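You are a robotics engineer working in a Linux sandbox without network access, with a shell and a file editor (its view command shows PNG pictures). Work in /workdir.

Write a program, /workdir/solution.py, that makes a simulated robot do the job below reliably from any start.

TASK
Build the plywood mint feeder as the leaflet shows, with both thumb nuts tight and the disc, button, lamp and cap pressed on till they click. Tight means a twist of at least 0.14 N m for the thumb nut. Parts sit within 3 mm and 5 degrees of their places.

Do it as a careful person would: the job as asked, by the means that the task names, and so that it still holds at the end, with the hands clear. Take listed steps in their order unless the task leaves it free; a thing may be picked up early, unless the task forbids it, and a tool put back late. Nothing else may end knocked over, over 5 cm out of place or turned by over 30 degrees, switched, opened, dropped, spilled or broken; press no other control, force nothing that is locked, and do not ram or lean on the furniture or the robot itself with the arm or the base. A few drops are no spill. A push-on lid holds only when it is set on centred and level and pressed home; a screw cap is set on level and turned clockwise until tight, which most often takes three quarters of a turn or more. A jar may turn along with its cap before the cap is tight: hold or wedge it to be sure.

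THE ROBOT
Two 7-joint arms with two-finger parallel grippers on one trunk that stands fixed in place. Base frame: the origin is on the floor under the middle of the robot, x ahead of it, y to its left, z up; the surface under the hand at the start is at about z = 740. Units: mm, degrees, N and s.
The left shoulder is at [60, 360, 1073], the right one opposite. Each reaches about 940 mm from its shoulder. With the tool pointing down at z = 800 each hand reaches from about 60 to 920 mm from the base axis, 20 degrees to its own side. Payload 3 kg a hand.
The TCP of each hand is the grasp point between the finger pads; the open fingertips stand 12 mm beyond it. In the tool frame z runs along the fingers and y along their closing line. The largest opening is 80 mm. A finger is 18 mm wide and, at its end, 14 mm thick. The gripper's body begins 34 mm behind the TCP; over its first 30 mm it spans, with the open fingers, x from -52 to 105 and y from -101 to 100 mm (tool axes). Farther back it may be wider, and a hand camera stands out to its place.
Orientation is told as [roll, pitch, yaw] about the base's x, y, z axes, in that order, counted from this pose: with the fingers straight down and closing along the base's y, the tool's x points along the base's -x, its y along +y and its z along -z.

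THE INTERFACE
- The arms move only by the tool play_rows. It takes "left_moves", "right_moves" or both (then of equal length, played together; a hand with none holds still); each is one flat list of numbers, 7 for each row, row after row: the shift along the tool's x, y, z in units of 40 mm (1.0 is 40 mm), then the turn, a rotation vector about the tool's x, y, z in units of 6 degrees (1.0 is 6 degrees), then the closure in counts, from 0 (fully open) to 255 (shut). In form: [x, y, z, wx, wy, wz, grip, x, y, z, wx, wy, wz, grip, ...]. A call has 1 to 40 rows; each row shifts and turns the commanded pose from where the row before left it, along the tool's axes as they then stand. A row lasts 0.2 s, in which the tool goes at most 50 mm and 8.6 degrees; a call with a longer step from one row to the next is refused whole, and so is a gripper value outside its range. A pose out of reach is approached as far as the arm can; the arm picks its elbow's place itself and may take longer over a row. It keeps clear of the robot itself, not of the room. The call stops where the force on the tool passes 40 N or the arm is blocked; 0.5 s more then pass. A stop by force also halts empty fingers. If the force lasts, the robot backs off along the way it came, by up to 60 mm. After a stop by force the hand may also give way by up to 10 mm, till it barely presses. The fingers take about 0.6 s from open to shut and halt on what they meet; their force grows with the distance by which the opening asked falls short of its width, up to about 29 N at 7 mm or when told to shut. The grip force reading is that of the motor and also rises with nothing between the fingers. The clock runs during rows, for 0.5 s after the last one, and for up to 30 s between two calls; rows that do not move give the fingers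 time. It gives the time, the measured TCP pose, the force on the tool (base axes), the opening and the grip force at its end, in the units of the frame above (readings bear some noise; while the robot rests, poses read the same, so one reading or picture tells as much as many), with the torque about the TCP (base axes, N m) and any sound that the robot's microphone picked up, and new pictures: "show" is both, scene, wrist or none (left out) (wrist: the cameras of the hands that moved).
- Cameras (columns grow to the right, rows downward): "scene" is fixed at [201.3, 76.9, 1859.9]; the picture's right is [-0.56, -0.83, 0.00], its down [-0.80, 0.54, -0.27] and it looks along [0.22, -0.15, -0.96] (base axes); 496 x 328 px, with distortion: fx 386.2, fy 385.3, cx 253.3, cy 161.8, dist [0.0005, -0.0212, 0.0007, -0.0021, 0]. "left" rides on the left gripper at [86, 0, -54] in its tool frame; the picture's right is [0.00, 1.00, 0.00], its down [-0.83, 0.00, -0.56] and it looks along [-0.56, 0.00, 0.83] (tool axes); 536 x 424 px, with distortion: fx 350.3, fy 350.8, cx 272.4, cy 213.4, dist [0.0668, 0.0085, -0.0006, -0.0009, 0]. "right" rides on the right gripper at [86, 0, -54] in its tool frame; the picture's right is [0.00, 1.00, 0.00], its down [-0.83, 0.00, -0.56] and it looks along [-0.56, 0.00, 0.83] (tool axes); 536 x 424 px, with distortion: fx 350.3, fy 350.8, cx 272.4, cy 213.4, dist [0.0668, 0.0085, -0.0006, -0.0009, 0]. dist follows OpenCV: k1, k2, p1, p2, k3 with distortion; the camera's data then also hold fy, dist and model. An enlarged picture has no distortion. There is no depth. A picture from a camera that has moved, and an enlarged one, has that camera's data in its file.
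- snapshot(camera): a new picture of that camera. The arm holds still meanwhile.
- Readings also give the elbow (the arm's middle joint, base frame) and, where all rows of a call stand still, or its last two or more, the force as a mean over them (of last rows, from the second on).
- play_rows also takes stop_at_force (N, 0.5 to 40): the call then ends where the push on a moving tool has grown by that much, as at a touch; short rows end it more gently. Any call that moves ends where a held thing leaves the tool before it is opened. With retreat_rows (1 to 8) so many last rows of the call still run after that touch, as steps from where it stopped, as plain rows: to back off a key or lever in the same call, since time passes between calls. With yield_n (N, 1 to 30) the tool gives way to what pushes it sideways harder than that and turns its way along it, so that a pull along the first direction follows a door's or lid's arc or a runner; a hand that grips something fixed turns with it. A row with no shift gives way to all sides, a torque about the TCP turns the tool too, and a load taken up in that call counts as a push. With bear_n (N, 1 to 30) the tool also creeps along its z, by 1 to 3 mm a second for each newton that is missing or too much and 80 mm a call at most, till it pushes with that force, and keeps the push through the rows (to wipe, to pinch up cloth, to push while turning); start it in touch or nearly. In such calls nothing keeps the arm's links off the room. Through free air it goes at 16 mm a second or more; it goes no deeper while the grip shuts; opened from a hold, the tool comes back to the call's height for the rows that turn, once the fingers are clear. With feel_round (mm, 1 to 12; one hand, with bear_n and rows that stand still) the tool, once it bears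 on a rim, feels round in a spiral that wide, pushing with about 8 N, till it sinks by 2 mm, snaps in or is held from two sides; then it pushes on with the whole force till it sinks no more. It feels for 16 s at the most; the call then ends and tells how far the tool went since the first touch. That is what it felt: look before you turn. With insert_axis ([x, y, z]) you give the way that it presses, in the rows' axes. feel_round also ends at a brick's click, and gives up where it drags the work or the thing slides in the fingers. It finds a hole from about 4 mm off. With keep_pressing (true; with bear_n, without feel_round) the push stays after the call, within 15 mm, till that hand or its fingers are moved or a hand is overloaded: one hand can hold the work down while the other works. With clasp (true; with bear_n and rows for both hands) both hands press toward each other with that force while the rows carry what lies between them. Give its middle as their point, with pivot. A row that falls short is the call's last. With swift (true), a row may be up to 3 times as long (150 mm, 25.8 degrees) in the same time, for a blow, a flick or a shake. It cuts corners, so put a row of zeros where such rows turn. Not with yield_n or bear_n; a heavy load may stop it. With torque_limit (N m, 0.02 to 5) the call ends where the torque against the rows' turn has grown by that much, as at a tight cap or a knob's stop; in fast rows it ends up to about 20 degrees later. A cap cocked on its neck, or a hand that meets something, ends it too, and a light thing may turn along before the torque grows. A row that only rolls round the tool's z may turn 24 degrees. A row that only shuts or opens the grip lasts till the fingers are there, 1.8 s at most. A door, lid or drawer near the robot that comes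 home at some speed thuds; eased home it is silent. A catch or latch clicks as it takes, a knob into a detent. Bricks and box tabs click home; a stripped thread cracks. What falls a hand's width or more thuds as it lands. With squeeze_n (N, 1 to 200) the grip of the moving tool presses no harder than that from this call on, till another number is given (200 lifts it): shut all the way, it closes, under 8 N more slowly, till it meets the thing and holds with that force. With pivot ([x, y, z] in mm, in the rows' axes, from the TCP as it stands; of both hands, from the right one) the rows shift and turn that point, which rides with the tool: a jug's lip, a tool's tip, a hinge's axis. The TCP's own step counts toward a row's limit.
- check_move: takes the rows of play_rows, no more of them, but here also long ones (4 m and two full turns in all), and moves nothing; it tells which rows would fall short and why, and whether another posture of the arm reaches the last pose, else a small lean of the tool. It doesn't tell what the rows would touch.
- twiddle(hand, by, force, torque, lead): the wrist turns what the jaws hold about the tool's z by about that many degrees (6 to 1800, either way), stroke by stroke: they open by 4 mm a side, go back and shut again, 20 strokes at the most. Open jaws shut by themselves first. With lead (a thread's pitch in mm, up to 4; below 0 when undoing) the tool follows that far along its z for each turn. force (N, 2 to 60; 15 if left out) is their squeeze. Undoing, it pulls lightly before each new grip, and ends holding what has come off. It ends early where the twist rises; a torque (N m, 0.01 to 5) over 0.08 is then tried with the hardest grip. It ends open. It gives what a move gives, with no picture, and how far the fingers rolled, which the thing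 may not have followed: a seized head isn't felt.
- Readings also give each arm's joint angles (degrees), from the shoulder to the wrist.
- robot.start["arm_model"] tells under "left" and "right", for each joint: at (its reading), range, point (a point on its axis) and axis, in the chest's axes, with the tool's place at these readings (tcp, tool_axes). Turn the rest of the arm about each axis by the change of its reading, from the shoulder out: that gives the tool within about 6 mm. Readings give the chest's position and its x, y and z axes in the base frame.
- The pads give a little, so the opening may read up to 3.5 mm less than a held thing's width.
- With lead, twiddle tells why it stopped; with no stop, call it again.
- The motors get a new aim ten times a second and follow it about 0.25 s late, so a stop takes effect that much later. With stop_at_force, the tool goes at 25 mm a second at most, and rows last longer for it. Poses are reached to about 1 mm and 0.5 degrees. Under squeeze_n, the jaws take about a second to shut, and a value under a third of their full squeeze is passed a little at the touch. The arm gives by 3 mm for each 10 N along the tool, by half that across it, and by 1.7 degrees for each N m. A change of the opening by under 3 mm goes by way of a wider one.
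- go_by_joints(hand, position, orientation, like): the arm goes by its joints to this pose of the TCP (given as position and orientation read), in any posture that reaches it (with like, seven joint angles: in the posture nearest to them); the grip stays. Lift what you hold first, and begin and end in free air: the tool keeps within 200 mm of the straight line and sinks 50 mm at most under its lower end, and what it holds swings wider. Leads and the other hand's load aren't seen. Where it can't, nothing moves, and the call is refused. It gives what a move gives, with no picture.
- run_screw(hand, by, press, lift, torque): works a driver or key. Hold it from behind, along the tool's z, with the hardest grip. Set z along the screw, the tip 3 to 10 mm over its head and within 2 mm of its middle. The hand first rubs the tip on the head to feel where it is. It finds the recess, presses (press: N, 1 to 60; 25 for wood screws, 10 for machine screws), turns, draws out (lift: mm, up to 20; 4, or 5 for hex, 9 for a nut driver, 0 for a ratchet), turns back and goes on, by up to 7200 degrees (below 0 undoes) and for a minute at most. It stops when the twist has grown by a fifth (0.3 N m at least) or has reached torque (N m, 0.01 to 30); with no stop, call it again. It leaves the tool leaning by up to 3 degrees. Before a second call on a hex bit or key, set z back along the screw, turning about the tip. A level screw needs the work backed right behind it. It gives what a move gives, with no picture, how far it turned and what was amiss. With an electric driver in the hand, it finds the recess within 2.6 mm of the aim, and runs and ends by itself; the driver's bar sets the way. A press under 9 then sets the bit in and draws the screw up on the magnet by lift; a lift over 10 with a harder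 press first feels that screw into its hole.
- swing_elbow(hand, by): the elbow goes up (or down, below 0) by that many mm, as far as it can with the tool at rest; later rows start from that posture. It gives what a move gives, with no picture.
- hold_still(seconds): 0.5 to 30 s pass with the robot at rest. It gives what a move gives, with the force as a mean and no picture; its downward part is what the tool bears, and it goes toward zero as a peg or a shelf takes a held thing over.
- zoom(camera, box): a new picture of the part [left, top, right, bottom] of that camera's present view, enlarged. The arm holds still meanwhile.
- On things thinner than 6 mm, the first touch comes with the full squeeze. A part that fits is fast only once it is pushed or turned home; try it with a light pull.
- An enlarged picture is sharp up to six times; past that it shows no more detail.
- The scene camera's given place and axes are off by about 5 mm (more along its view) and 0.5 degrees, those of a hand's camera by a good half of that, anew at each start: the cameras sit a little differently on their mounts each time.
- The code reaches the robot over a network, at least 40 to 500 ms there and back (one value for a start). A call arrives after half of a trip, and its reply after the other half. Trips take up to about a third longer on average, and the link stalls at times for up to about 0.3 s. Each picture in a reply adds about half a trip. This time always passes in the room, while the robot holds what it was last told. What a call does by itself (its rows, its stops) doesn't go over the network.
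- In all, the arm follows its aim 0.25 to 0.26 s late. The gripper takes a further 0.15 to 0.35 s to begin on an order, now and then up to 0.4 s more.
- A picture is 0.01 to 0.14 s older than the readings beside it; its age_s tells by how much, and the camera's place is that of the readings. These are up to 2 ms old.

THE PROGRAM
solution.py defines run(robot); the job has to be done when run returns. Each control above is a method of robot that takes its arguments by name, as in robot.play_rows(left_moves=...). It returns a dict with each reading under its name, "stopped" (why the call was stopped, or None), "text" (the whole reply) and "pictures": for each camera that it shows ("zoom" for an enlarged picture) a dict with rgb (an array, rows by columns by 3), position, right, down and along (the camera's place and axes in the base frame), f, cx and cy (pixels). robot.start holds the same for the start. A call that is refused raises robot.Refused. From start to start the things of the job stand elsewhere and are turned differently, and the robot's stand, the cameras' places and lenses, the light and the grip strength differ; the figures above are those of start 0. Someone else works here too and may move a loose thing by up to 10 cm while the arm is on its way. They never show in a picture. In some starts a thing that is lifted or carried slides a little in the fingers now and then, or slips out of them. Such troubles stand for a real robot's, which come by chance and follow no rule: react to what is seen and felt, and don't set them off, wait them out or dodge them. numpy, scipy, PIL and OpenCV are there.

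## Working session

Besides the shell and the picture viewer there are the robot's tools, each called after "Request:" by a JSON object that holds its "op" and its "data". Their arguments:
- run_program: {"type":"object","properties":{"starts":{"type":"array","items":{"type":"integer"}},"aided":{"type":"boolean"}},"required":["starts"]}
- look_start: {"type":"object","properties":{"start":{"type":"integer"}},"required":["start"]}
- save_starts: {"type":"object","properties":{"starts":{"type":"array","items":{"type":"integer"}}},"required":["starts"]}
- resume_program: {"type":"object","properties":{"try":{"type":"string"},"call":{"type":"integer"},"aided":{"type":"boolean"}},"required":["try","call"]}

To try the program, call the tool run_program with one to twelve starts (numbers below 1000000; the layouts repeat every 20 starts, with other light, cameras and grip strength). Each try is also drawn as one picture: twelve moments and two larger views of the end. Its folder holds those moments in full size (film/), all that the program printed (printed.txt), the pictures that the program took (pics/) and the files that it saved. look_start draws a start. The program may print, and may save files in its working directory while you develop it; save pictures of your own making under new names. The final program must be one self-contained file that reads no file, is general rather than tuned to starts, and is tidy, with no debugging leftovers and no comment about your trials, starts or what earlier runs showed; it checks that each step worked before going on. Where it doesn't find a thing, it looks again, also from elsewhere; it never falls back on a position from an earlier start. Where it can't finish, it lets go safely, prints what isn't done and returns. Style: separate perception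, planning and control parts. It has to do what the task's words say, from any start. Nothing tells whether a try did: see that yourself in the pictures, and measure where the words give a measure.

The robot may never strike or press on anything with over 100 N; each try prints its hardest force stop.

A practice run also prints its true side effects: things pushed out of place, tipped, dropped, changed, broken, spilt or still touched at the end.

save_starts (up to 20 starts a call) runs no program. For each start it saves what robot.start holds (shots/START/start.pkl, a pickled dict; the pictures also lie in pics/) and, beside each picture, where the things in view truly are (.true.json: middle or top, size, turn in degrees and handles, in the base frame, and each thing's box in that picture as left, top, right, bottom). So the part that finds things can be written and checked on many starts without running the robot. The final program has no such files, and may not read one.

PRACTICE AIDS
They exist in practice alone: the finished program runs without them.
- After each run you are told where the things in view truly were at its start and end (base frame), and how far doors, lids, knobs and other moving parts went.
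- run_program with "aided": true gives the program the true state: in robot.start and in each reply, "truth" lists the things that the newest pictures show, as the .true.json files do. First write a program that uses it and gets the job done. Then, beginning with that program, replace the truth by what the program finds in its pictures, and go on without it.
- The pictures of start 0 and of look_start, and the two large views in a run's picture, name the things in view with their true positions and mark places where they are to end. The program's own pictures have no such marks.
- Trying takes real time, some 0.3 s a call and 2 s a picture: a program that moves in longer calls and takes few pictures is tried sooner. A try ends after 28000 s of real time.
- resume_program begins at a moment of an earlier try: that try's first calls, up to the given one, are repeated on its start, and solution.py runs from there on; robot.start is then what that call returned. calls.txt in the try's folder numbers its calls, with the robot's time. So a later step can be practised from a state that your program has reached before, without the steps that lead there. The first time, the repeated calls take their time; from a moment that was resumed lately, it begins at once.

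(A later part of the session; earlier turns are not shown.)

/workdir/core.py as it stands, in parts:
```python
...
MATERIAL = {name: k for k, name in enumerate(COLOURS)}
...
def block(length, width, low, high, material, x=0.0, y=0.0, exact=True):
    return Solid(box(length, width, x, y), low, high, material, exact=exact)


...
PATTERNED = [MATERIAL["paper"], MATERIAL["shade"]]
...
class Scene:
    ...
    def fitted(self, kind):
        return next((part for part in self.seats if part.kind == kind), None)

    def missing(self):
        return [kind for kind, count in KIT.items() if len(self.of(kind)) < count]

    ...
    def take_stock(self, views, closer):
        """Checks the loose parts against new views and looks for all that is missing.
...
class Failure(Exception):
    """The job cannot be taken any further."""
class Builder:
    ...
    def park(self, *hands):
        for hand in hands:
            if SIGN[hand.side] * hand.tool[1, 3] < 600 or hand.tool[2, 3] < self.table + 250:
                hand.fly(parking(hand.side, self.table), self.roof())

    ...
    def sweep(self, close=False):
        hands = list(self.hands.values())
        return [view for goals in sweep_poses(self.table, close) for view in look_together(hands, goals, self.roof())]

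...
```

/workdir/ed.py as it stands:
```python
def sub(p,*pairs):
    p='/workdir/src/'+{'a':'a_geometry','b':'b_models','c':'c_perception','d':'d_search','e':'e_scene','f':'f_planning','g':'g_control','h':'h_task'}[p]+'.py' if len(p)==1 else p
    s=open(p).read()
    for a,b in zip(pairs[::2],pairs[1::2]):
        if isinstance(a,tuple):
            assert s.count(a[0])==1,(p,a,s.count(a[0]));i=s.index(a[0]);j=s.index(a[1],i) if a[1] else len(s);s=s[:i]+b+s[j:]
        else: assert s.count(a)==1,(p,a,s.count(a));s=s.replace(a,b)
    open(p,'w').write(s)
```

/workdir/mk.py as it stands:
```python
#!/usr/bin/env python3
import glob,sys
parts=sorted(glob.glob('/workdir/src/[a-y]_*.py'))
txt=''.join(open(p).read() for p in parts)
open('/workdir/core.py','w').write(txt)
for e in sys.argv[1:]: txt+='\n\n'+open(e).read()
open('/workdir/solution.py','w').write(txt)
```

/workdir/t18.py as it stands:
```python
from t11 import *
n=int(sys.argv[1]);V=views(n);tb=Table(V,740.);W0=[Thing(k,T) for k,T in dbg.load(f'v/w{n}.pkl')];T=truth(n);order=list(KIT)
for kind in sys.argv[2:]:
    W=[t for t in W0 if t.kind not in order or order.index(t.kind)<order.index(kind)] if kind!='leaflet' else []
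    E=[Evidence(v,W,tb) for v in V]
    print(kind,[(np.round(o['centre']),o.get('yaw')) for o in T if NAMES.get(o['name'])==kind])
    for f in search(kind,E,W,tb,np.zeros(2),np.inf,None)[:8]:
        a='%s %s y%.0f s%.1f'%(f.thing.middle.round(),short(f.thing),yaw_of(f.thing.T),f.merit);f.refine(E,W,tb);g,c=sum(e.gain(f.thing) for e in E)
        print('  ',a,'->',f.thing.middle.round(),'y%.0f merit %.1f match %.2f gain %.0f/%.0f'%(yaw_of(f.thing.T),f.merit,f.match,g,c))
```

View /workdir/v/a.png

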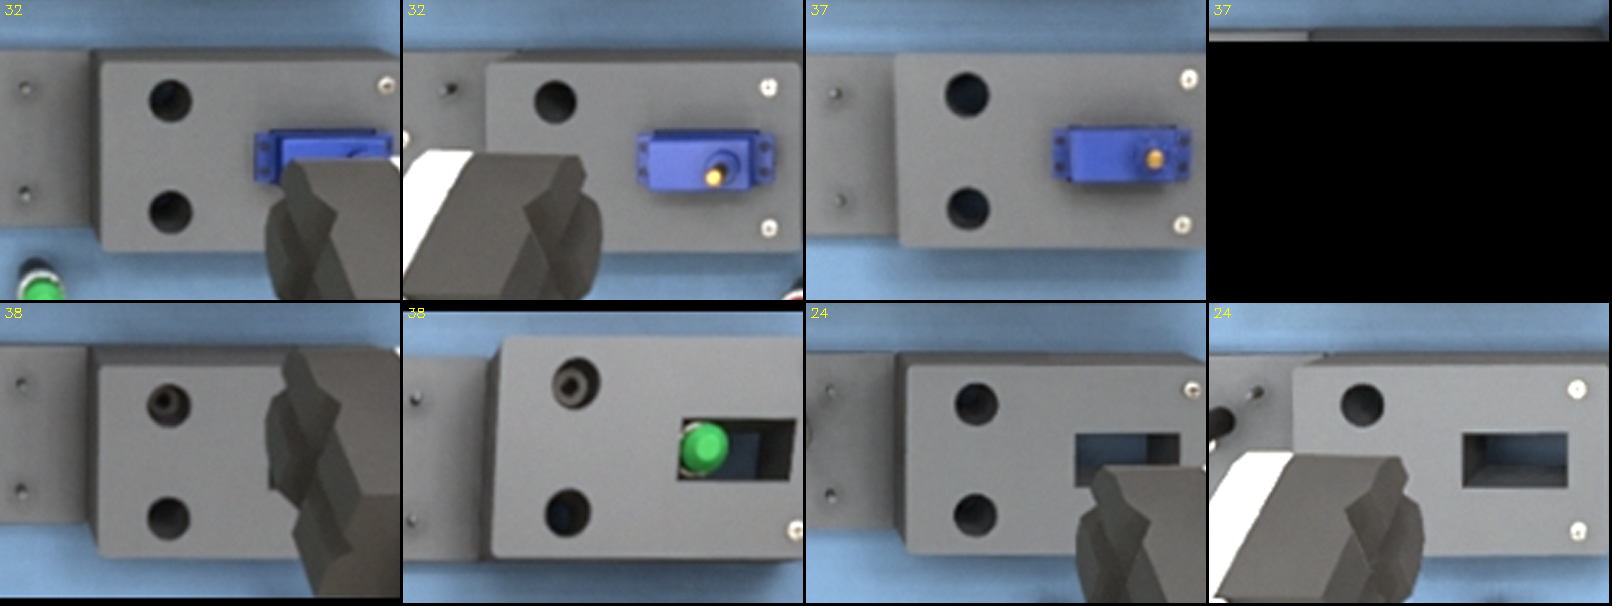

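```bash
cd /workdir && python3 - <<'E'
from ed import sub
sub('d','''PATTERNED = [MATERIAL["paper"], MATERIAL["shade"]]


''','''
''','''        self.excused = np.isin(self.material, PATTERNED)
''','''        self.excused = self.material == MATERIAL["paper"]
''','''        self.excused[index] = np.isin(material, PATTERNED)
''','''        self.excused[index] = material == MATERIAL["paper"]
''','''        latitude = np.where(self.material[index]''','''        doubtful |= (self.material[index] == MATERIAL["shade"]) & (seen.sum(1) < 150)
        latitude = np.where(self.material[index]''')
sub('b','block(70, 120, 0, 1, "shade", exact=False)','block(70, 120, 0, 3.4, "shade", exact=False)')
sub('h','''        if not self.scene.fitted("base"):
            raise Failure("the base is not to be seen")

''','''        if self.scene.missing():
            self.park(*self.hands.values())
            self.scene.take_stock(views + self.sweep(close=True), self.closer)
        if not self.scene.fitted("base"):
            raise Failure("the base is not to be seen")

''')
E
python3 mk.py dev.py; python3 t18.py 32 servo 2>&1 | head -3 | cut -c1-200 & python3 t18.py 37 servo 2>&1 | head -3 | cut -c1-200; wait; python3 t18.py 38 lamp spacer 2>&1 | cut -c1-200 | head -14
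```

```text
servo [(array([ 485., -240.,  769.]), -90.0)]
   [ 485. -239.  769.] 0/3 y-89 s4.3 -> [ 484. -239.  769.] y-90 merit 2.6 match 0.38 gain 99/347
   [ 481. -246.  757.] 89/17 y90 s2.3 -> [ 488. -246.  757.] y89 merit 0.0 match 0.00 gain 47/251
servo [(array([635., -90., 769.]), -90.0)]
   [635. -90. 768.] 0/2 y-90 s6.3 -> [635. -90. 768.] y-90 merit 6.0 match 0.47 gain 171/556
   [634. -91. 766.] 0/0 y91 s4.1 -> [635. -89. 766.] y88 merit 1.7 match 0.35 gain 114/466
lamp []
   [ 533. -252.  756.] 0/0 y-171 s2.6 -> [ 533. -251.  756.] y-170 merit 1.5 match 0.31 gain 47/236
   [ 522. -258.  757.] 85/15 y118 s1.7 -> [ 525. -257.  757.] y116 merit 0.3 match 0.23 gain 26/160
   [ 531. -266.  750.] 85/8 y178 s1.3 -> [ 531. -266.  750.] y178 merit 0.0 match 0.00 gain 23/73
   [ 519. -252.  750.] 85/8 y71 s1.0 -> [ 521. -252.  750.] y70 merit 0.4 match 0.29 gain 23/92
   [ 537. -261.  758.] 85/16 y-153 s0.9 -> [ 537. -261.  758.] y-152 merit 0.2 match 0.19 gain 25/193
   [ 559. -256.  752.] 85/10 y-98 s0.3 -> [ 559. -256.  752.] y-97 merit 0.3 match 0.13 gain 7/37
spacer [(array([ 599., -156.,  752.]), -2.0), (array([ 513., -301.,  752.]), 136.0)]
   [ 601. -156.  752.] 0/0 y5 s4.4 -> [ 600. -156.  752.] y5 merit 3.0 match 0.54 gain 54/167
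   [ 633. -248.  756.] 89/16 y-65 s1.2 -> [ 631. -248.  756.] y-67 merit 0.1 match 0.19 gain 13/40
   [ 634. -247.  753.] 89/13 y120 s0.8 -> [ 632. -247.  753.] y121 merit 0.1 match 0.16 gain 11/38
   [ 570. -252.  746.] 89/6 y1 s0.5 -> [ 568. -252.  746.] y-0 merit 0.0 match 0.08 gain 2/26
```

```bash
cd /workdir && python3 mk.py dev.py && wc -l solution.py src/*.py && ls runs | tail -8
```

```text
  2212 solution.py
   190 src/a_geometry.py
   256 src/b_models.py
   249 src/c_perception.py
   281 src/d_search.py
   179 src/e_scene.py
   405 src/f_planning.py
   259 src/g_control.py
   301 src/h_task.py
  4332 total
017_start0
018_start40
018_start43
019_start0
020_start40
020_start43
020_start47
020_start50
```

```bash
cd /workdir && cat src/h_task.py src/g_control.py
```

```text
# ======================================================================================
# The job
# ======================================================================================

TABLE_ABOUT = 740.0


class Failure(Exception):
    """The job cannot be taken any further."""


class Builder:
    """Takes the steps of the leaflet, and takes up afresh any that goes wrong."""

    def __init__(self, robot):
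        readings = dict(robot.start)
        self.hands = {side: Hand(robot, side, readings) for side in SIGN}
        self.scene = None
        self.spoilt = []
        self.within_reach = set()

    # Getting about

    @property
    def table(self):
        return self.scene.table.height if self.scene else TABLE_ABOUT

    def roof(self):
        held = [hand.load.part for hand in self.hands.values() if hand.load]
        return Roof(self.scene.without(*held) if self.scene else [], self.table)

    def park(self, *hands):
        for hand in hands:
            if SIGN[hand.side] * hand.tool[1, 3] < 600 or hand.tool[2, 3] < self.table + 250:
                hand.fly(parking(hand.side, self.table), self.roof())

    def give_way_to(self, hand):
        self.park(*(other for other in self.hands.values() if other is not hand))

    def fly(self, hand, goal):
        self.give_way_to(hand)
        hand.fly(goal, self.roof())

    # Looking

    def sweep(self, close=False):
        hands = list(self.hands.values())
        return [view for goals in sweep_poses(self.table, close) for view in look_together(hands, goals, self.roof())]

    def closer(self, point, distance=230, hand=None):
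        """A view of a point from above, in a list that is empty if no hand can give one."""
        def effort(choice):
            hand, tool = choice
            return norm(untwist(inv(hand.tool) @ tool) * [1, 1, 1, 5, 5, 5]) + 600 * posture(tool, hand.side)[2]

        roof = self.roof()
        choices = [(hand, tool) for hand in ([hand] if hand else self.hands.values())
                   for tool in viewpoints(point, distance, hand.side, hand.camera.mount, roof)]
        if not choices:
            return []
        hand, tool = min(choices, key=effort)
        self.fly(hand, tool)
        return [hand.look()]

    def views_round(self, thing, hand):
        """Views of a thing with the wrist turned in four ways, from two distances."""
        views = []
        for share, distance, lean in (0.1, 300, 20), (0.4, 220, 5), (0.65, 300, 10), (0.9, 220, 20):
            tools = viewpoints(thing.middle, distance, hand.side, hand.camera.mount, self.roof(), lean)
            if tools:
                share = 1 - share if hand.side == "left" else share
                self.fly(hand, tools[int(share * len(tools))])
                views.append(hand.look())
        return views

    def get_bearings(self):
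        """Surveys the table, calibrates the cameras on the base and the deck, and finds all the parts."""
        views = self.sweep()
        for hand in self.hands.values():
            balance(hand.camera, [view for view in views if view.camera is hand.camera])
        self.scene = Scene(Table(views, self.table))
        self.scene.sketch(views)
        base = self.scene.fitted("base")
        if not base:
            raise Failure("the base is not to be seen")
        close = [view for hand in self.hands.values() for view in self.views_round(base, hand)]
        calibrate([(thing, view) for thing in (base, *self.scene.of("deck")) for view in views + close
                   if view.inside(view.project(thing.middle), 40)], self.scene.things)
        self.scene = Scene(Table(views, base.T[2, 3]))
        self.scene.take_stock(views + close[1::4], self.closer)
        if self.scene.missing():
            self.park(*self.hands.values())
            self.scene.take_stock(views + self.sweep(close=True), self.closer)
        if not self.scene.fitted("base"):
            raise Failure("the base is not to be seen")

    def survey(self, kind):
        """Looks over the whole table again, from nearer by if a part of this kind stays missing."""
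        for close in (False, True):
            if kind in self.scene.missing():
                self.find_feeder()
                self.park(*self.hands.values())
                self.scene.take_stock(self.sweep(close), self.closer)

    def find_feeder(self, hand=None):
        for distance in (330, 430):
            if self.scene.seek_feeder(self.closer(self.scene.reference.middle, distance, hand)):
                return
        raise Failure("the feeder is not to be seen")

    def seek(self, part, hand=None):
        """Looks round the place where a part was; forgets it if it is not there."""
        if not any(self.scene.sight(part, view, 170) for view in self.closer(part.middle, 330, hand)):
            self.scene.things.remove(part)

    # Handling

    def feasible(self, ways):
        """The best of some transfers that the arm can follow; those like earlier mishaps come last."""
        for _ in range(6 if ways else 0):
            way = min(ways[:400], key=lambda way: way.cost + 4 * sum(map(way.resembles, self.spoilt)))
            hand = self.hands[way.side]
            self.give_way_to(hand)
            if hand.can_follow(rehearsal(hand.aim, way, self.roof())):
                return way
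            self.spoilt.append(way)
        return None

    def take(self, way):
        hand, part = self.hands[way.side], way.part
        self.fly(hand, shifted(way.taken, HOVER * UP))
        if not self.scene.sight(part, hand.look(), 110):
            self.seek(part, hand)
            raise Setback(f"the {part.kind} is not where it was")
        off = untwist(inv(way.taken) @ part.T @ way.grip.T)
        if norm(off[:3]) > 4 or norm(off[3:]) > 6:
            raise Setback(f"the {part.kind} does not lie as it was first seen")
        self.spoilt.append(way)
        hand.grasp(part, way.grip, way.gap)
        return hand

    def hover(self, hand, goal, entry, doubtful=False):
        """Holds the load above a goal and measures how it sits in the hand."""
        load = hand.load
        self.fly(hand, shifted(goal @ inv(load.T), max(55, entry + 20) * UP))
        view = hand.look(apply(hand.tool, load.cloud))
        if self.scene.sight_held(load.part, view, doubtful) < PLAUSIBLE:
            raise Setback(f"the {load.part.kind} does not show in the hand as it should")
        load.T = inv(view.tool) @ load.part.T

    def set_down(self, hand, goal):
        part = hand.load.part
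        self.hover(hand, goal, 0)
        hand.insert(goal, 12, (6,))
        hand.release()
        part.T = goal

    def relocate(self, way):
        self.set_down(self.take(way), way.goal)
        way.part.T = pose(*way.goal[:2, 3], self.table, yaw_of(way.goal))
        self.spoilt.remove(way)

    def seat(self, hand, step, turn):
        """Puts the load in its place on the feeder."""
        scene = self.scene
        for attempt in range(4):
            self.hover(hand, scene.goal(step, turn), step.entry, attempt > 0)
            if not scene.sight_feeder(hand.look(), SURE):
                self.find_feeder(hand)
                self.hover(hand, scene.goal(step, turn), step.entry)
                scene.sight_feeder(hand.look(), PLAUSIBLE)
            goal = shifted(scene.goal(step, turn), THREAD * UP * (step.end == "screw"))
            if hand.insert(goal, step.entry - THREAD * (step.end == "screw"), step.pushes, step.end == "click"):
                return
            hand.rise(step.entry + 5, stop_at_force=12)
        raise Setback(f"the {step.kind} does not go home")

    def assemble(self, way, step):
        scene, part = self.scene, way.part
        turn = yaw_of(inv(scene.goal(step)) @ way.goal)
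        hand = self.take(way)
        self.seat(hand, step, turn)
        part.T = scene.goal(step, turn)
        scene.seats[part] = step.seat @ pose(yaw=turn)
        if step.end == "screw" and not hand.screw(part.T):
            raise Failure("a thumb nut does not come tight")
        hand.release()
        if not self.in_place(part, hand.look()) and not any(self.in_place(part, view)
                                                            for view in self.closer(part.middle, 200, hand)):
            if step.end == "rest":
                del scene.seats[part]
                self.seek(part, hand)
                raise Setback(f"the {part.kind} does not show in its place")
            print(f"The {part.kind} went home by sound and touch, but does not show clearly in its place.")
        self.spoilt.clear()

    def in_place(self, part, view):
        self.scene.sight_feeder(view, SURE)
        return self.scene.sight_fitted(part, view)

    def let_go(self, hand):
        """Frees a hand: a loose part goes back to where it came from, or else down onto what is below."""
        load = hand.load
        if load and not hand.holding:
            hand.load = None
            self.scene.seats.pop(load.part, None)
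            self.scene.things.remove(load.part)
            self.survey(load.part.kind)
        elif load and load.part in self.scene.seats:
            hand.release()
        elif load:
            try:
                self.set_down(hand, load.origin)
            except Setback:
                if hand.load and hand.holding:
                    hand.rise(self.table - hand.tool[2, 3], stop_at_force=4)
                hand.release()
                self.seek(load.part, hand)
        elif hand.closure:
            hand.release()

    # Choosing what to do

    def look_ahead(self, step):
        """Moves any part that the growing feeder would put out of the hand's reach."""
        for later in {later.kind: later for later in STEPS[STEPS.index(step) + 1:]}.values():
            for part in set(self.scene.loose(later.kind)) - self.within_reach:
                room = room_later(self.scene, part, later)
                ways = relocations(self.scene, part, later, self.scene.things) if room < AMPLE else []
                way = self.feasible([way for way in ways if way.room > room + 0.5])
                if way:
                    self.relocate(way)
                if room >= AMPLE:
                    self.within_reach.add(part)

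    def make_way(self, parts, step):
        """Stands a part up, or moves what is in its way, or moves it to where another grip is possible."""
        scene = self.scene
        for part in parts:
            others = [] if not part.upright and relocations(scene, part, step, scene.things) else blockers(scene, part, step)
            for moved in (*others, part):
                due = step if moved is part else next(later for later in STEPS if later.kind == moved.kind)
                way = self.feasible(relocations(scene, moved, due, scene.things))
                if way:
                    return self.relocate(way)
        raise Failure(f"no grip brings the {step.kind} to its place")

    def attempt(self, step):
        """Takes one step, or one move towards it; tells whether the step is done."""
        scene = self.scene
        self.look_ahead(step)
        if not scene.loose(step.kind):
            self.survey(step.kind)
        parts = scene.loose(step.kind)
        if not parts:
            raise Failure(f"the {step.kind} is not to be found")
        ways = [way for part in parts for way in seatings(scene, part, step, scene.things)]
        way = self.feasible(sorted(ways, key=lambda way: way.cost))
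        if way:
            self.assemble(way, step)
        else:
            self.make_way(parts, step)
        return way is not None

    def carry_out(self, step):
        for _ in range(10):
            try:
                for hand in self.hands.values():
                    self.let_go(hand) if hand.load else None
                if self.attempt(step):
                    return
            except Setback as setback:
                print(f"Taking up the {step.kind} again: {setback}.")
                for hand in self.hands.values():
                    if not hand.load and hand.closure:
                        hand.release()
        raise Failure(f"the {step.kind} could not be fitted")

    def withdraw(self):
        for hand in self.hands.values():
            try:
                self.let_go(hand)
                self.park(hand)
            except (Setback, Failure) as trouble:
                print(f"While withdrawing: {trouble}.")


def run(robot):
    builder = Builder(robot)
    left = list(STEPS)
    try:
        builder.get_bearings()
        while left:
            builder.carry_out(left[0])
            left.pop(0)
        print("The feeder is built.")
    except (Failure, Setback, robot.Refused) as trouble:
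        print(f"Stopped: {trouble}.  Not done: {', '.join(step.kind for step in left)}.")
    builder.withdraw()


# ======================================================================================
# Control
# ======================================================================================

ROW = np.array([40.0, 40.0, 40.0, 6.0, 6.0, 6.0])
TIGHT = 0.22


class Setback(Exception):
    """Something has not gone as planned, and the step has to be taken up afresh."""


class Load:
    """A part in the hand: its pose in the tool's frame, where it came from, and its width between the pads."""

    def __init__(self, part, T, width):
        self.part, self.T, self.origin, self.width = part, T, part.T, width

    @property
    def cloud(self):
        return apply(self.T, self.part.shape)


class Hand:
    """One arm with its gripper and its camera."""

    def __init__(self, robot, side, readings):
        self.robot, self.side, self.readings = robot, side, readings
        self.camera = Camera(readings, side)
        self.roll_range = readings["arm_model"][side]["range"][6]
        self.closure = 0
        self.bias = np.zeros(3)
        self.load = None
        self.sounds = ""
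        self.aim, self.doubt = self.tool, 1.0

    def reading(self, name):
        return np.array(self.readings[f"{self.side}_{name}"])

    @property
    def tool(self):
        return shifted(tool_pose(self.readings, self.side), self.bias)

    @property
    def width(self):
        return float(self.reading("width"))

    @property
    def holding(self):
        return self.load is not None and self.width > max(self.load.width - 4, 1.5)

    @property
    def roll_left(self):
        """How far the wrist can still turn clockwise."""
        angle = self.reading("joint angles")[6]
        return self.roll_range[1] - angle if self.side == "right" else angle - self.roll_range[0]

    def rows(self, path):
        steps = [untwist(inv(a) @ b) for a, b in zip([self.aim] + path, path)]
        return [[*map(float, v / ROW), self.closure] for v in steps]

    def moves(self, rows):
        return {self.side + "_moves": [number for row in rows for number in row]}

    def follow(self, rows, stopped):
        """Keeps track of the commanded pose, round which the measured one scatters by the motors' steps."""
        for row in rows:
            self.aim = self.aim @ twist(row[:6] * ROW)
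            self.doubt += 0.02 + norm(row[:3]) / 50
        off = untwist(inv(self.aim) @ self.tool)
        gain = 1.0 if stopped or norm(off[:3]) > 2.5 or norm(off[3:]) > 1 else self.doubt / (self.doubt + 1)
        self.aim, self.doubt = self.aim @ twist(gain * off), gain

    def send(self, rows, **options):
        """Plays rows; tells whether they ended at a touch that the options asked for."""
        for first in range(0, len(rows), 40):
            try:
                reply = self.robot.play_rows(**self.moves(rows[first:first + 40]), **options)
            except self.robot.Refused as refusal:
                raise Setback(str(refusal)) from refusal
            self.readings.update(reply)
            self.sounds += reply.get("heard", "")
            stopped = reply["stopped"]
            self.follow(rows[first:first + 40], stopped)
            if self.load and not self.holding:
                raise Setback(f"the {self.load.part.kind} has left the {self.side} hand")
            if stopped and "asked" not in stopped and "feel_round" not in options:
                raise Setback(stopped)
            if stopped:
                return True
        return False

    def can_follow(self, path):
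        return "every row is in reach" in self.robot.check_move(**self.moves(self.rows(path)))["text"]

    def move(self, *goals, step=25.0, **options):
        goals = [self.aim, *goals]
        return self.send(self.rows([T for a, b in zip(goals, goals[1:]) for T in line(a, b, self.side, step)]), **options)

    def rise(self, height, **options):
        return self.move(shifted(self.aim, height * UP), **options)

    def settle(self, goal, within):
        """Goes to a pose by touch, then takes out what the motors have left of the way; tells whether it touched."""
        touched = self.move(goal, stop_at_force=4)
        for _ in range(2):
            if not touched and norm((goal - self.tool)[:2, 3]) > within:
                touched = self.move(self.aim @ inv(self.tool) @ goal, stop_at_force=4)
        return touched

    def arrived(self, goal):
        off = untwist(inv(goal) @ self.tool)
        return norm(off[:3]) < 4 and norm(off[3:]) < 2

    def fly(self, goal, roof):
        """Goes to a pose by a way above everything."""
        self.closure = 255 if self.load else 0
        for _ in range(2):
            self.send(self.rows(roof.flight(self.aim, goal, self.side, [self.load.cloud] if self.load else [])))
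            if self.arrived(goal):
                return
        raise Setback(f"the {self.side} arm does not reach its goal")

    def wait(self, rows=1, **options):
        return self.send([[0.0] * 6 + [self.closure]] * rows, **options)

    def set_opening(self, width):
        """The fingers go to this width in the next rows."""
        self.closure = int(np.clip(round(255 * (1 - width / 80)), 0, 255))

    def view(self, picture):
        view = View(picture, self.camera, self.width)
        change = 0.3 * (view.tool[:3, 3] - self.tool[:3, 3])
        self.bias, self.aim = self.bias + change, shifted(self.aim, change)
        if self.load:
            self.load.part.T = view.tool @ self.load.T
        return view

    def look(self, points=None):
        """A picture, enlarged to the part of the view that holds these points."""
        lens = self.camera.lens
        size = np.array(lens["rgb"].shape[1::-1], float)
        if points is not None:
            local = apply(inv(self.tool @ self.camera.mount @ twist(self.camera.error)), points)
            pixels = np.clip(local[:, :2] / np.maximum(local[:, 2:], 1) * lens["f"] + [lens["cx"], lens["cy"]], 0, size)
            half = size / 2 * max(((np.ptp(pixels, axis=0) + 40) / size).max(), 1 / 4)
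            if half[0] < 0.45 * size[0]:
                centre = np.clip((pixels.min(0) + pixels.max(0)) / 2, half, size - 1 - half)
                corners = [float(v) for v in (*(centre - half), *(centre + half))]
                return self.view(self.robot.zoom(camera=self.side, box=corners)["pictures"]["zoom"])
        return self.view(self.robot.snapshot(camera=self.side)["pictures"][self.side])

    def grasp(self, part, grip, gap):
        """Comes down on a part from above, grips it and lifts it clear."""
        goal = part.T @ grip.T
        height = np.clip(part.cloud[:, 2].max() + 17 - goal[2, 3], 0, HOVER - 20)
        self.set_opening(gap)
        self.move(shifted(goal, (HOVER - 10) * UP), stop_at_force=4)
        touched = self.settle(shifted(goal, height * UP), 1.0) or self.rise(goal[2, 3] - self.tool[2, 3], stop_at_force=5)
        if not touched and abs(goal[2, 3] - self.tool[2, 3]) > 1:
            touched = self.rise(goal[2, 3] - self.tool[2, 3], stop_at_force=5)
        off = apply(inv(goal), self.tool[:3, 3]) * [1, 0, 1]
        if norm(off) > max(2.0 if touched else 3.0, 10 - grip.depth):
            raise Setback(f"the fingers do not get down to the {part.kind}")
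        self.closure = 255
        self.wait()
        if not max(grip.width - 4.5, 1.5) < self.width < grip.width + 3:
            raise Setback(f"the fingers do not close on the {part.kind} as they should")
        self.load = Load(part, shifted(inv(grip.T), -off), self.width)
        if self.rise(30, stop_at_force=12):
            raise Setback(f"the {part.kind} is caught")

    def release(self):
        """Lets go and rises clear."""
        self.load = None
        self.set_opening(self.width + 8)
        self.wait()
        self.rise(HOVER, step=15)

    def insert(self, seat, entry, pushes, click=False):
        """Lowers the held part onto a seat, by touch, and tells whether it has gone home."""
        goal = seat @ inv(self.load.T)
        self.sounds = ""

        def gap():
            return self.tool[2, 3] - goal[2, 3]

        def home():
            return "snap" in self.sounds if click else gap() < 1.2

        def push(force):
            if not home():
                self.rise(-max(gap(), 0) - 1.5 - 0.35 * force, step=2 if gap() > 4 else 1, stop_at_force=force)

        def askew():
            points = apply(self.load.T, [(0, 0, 0)]) if self.load.part.kind in ROUND else self.load.cloud
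            return norm((apply(self.tool, points) - apply(goal, points))[:, :2], axis=1).max()

        mouth = shifted(goal, (entry + 2.5) * UP)
        for _ in range(3):
            if not self.settle(mouth, 0.5):
                self.rise(-gap() - 3, step=2, stop_at_force=4)
            if not (entry - 1.2 < gap() < entry + 3 and askew() > 0.5):
                break
        for force in pushes:
            push(force)
            if force == 8 == pushes[0] and not home() and 2.5 < gap() < entry + 3:
                self.wait(2, bear_n=8, feel_round=2.5)
                push(4)
        return home() if click else gap() < 2.2

    def screw(self, seat):
        """Spins the held nut down its stud, stroke by stroke, and tightens it; tells whether it is tight."""
        def rolls(angle, count):
            return [[0, 0, 0, 0, 0, angle / 6, self.closure]] * int(np.clip(count, 0, 40))

        def regrip(stroke):
            self.set_opening(self.load.width + 8.5)
            rows = rolls(0, 1) + self.rows([pose(*axis, heading(self.aim, self.side)[0]) @ DOWN])
            rows += rolls(-24, (stroke - self.roll_left) // 24)
            self.closure = 255
            self.send(rows + rolls(0, 1) + [[0, 0, 0.02, 0, 0, 0, 255]])

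        axis = np.r_[apply(self.tool, self.load.T[:3, 3])[:2], seat[2, 3] + 18.5]
        self.send(rolls(-24, (170 - self.roll_left) // 24))
        for _ in range(2):
            for _ in range(13):
                if self.send(rolls(24, (self.roll_left - 20) // 24), torque_limit=0.08):
                    break
                regrip(300)
            else:
                return False
            regrip(150)
            self.rise(-1.5, stop_at_force=5)
            if self.send(rolls(1.5, 40), torque_limit=TIGHT) and self.send(rolls(1, 15), torque_limit=0.8 * TIGHT):
                return "crack" not in self.sounds
            regrip(300)
        return False


def look_together(hands, goals, roof):
    """Brings both hands to their goals at once and returns what their cameras see there."""
    rows = []
    for hand in hands:
        hand.closure = 0
        goal = shifted(goals[hand.side], max(0, roof.lift(goals[hand.side])) * UP)
        rows.append(hand.rows(roof.flight(hand.aim, goal, hand.side)))
    count = max(map(len, rows)) + 1
    for first in range(0, count, 40):
        moves = {}
        for hand, own in zip(hands, rows):
            moves.update(hand.moves((own + [[0] * 7] * count)[first:min(first + 40, count)]))
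        reply = hands[0].robot.play_rows(**moves, show="wrist")
        hands[0].readings.update(reply)
    for hand in hands:
        hand.follow([], True)
    return [hand.view(reply["pictures"][hand.side]) for hand in hands]
```

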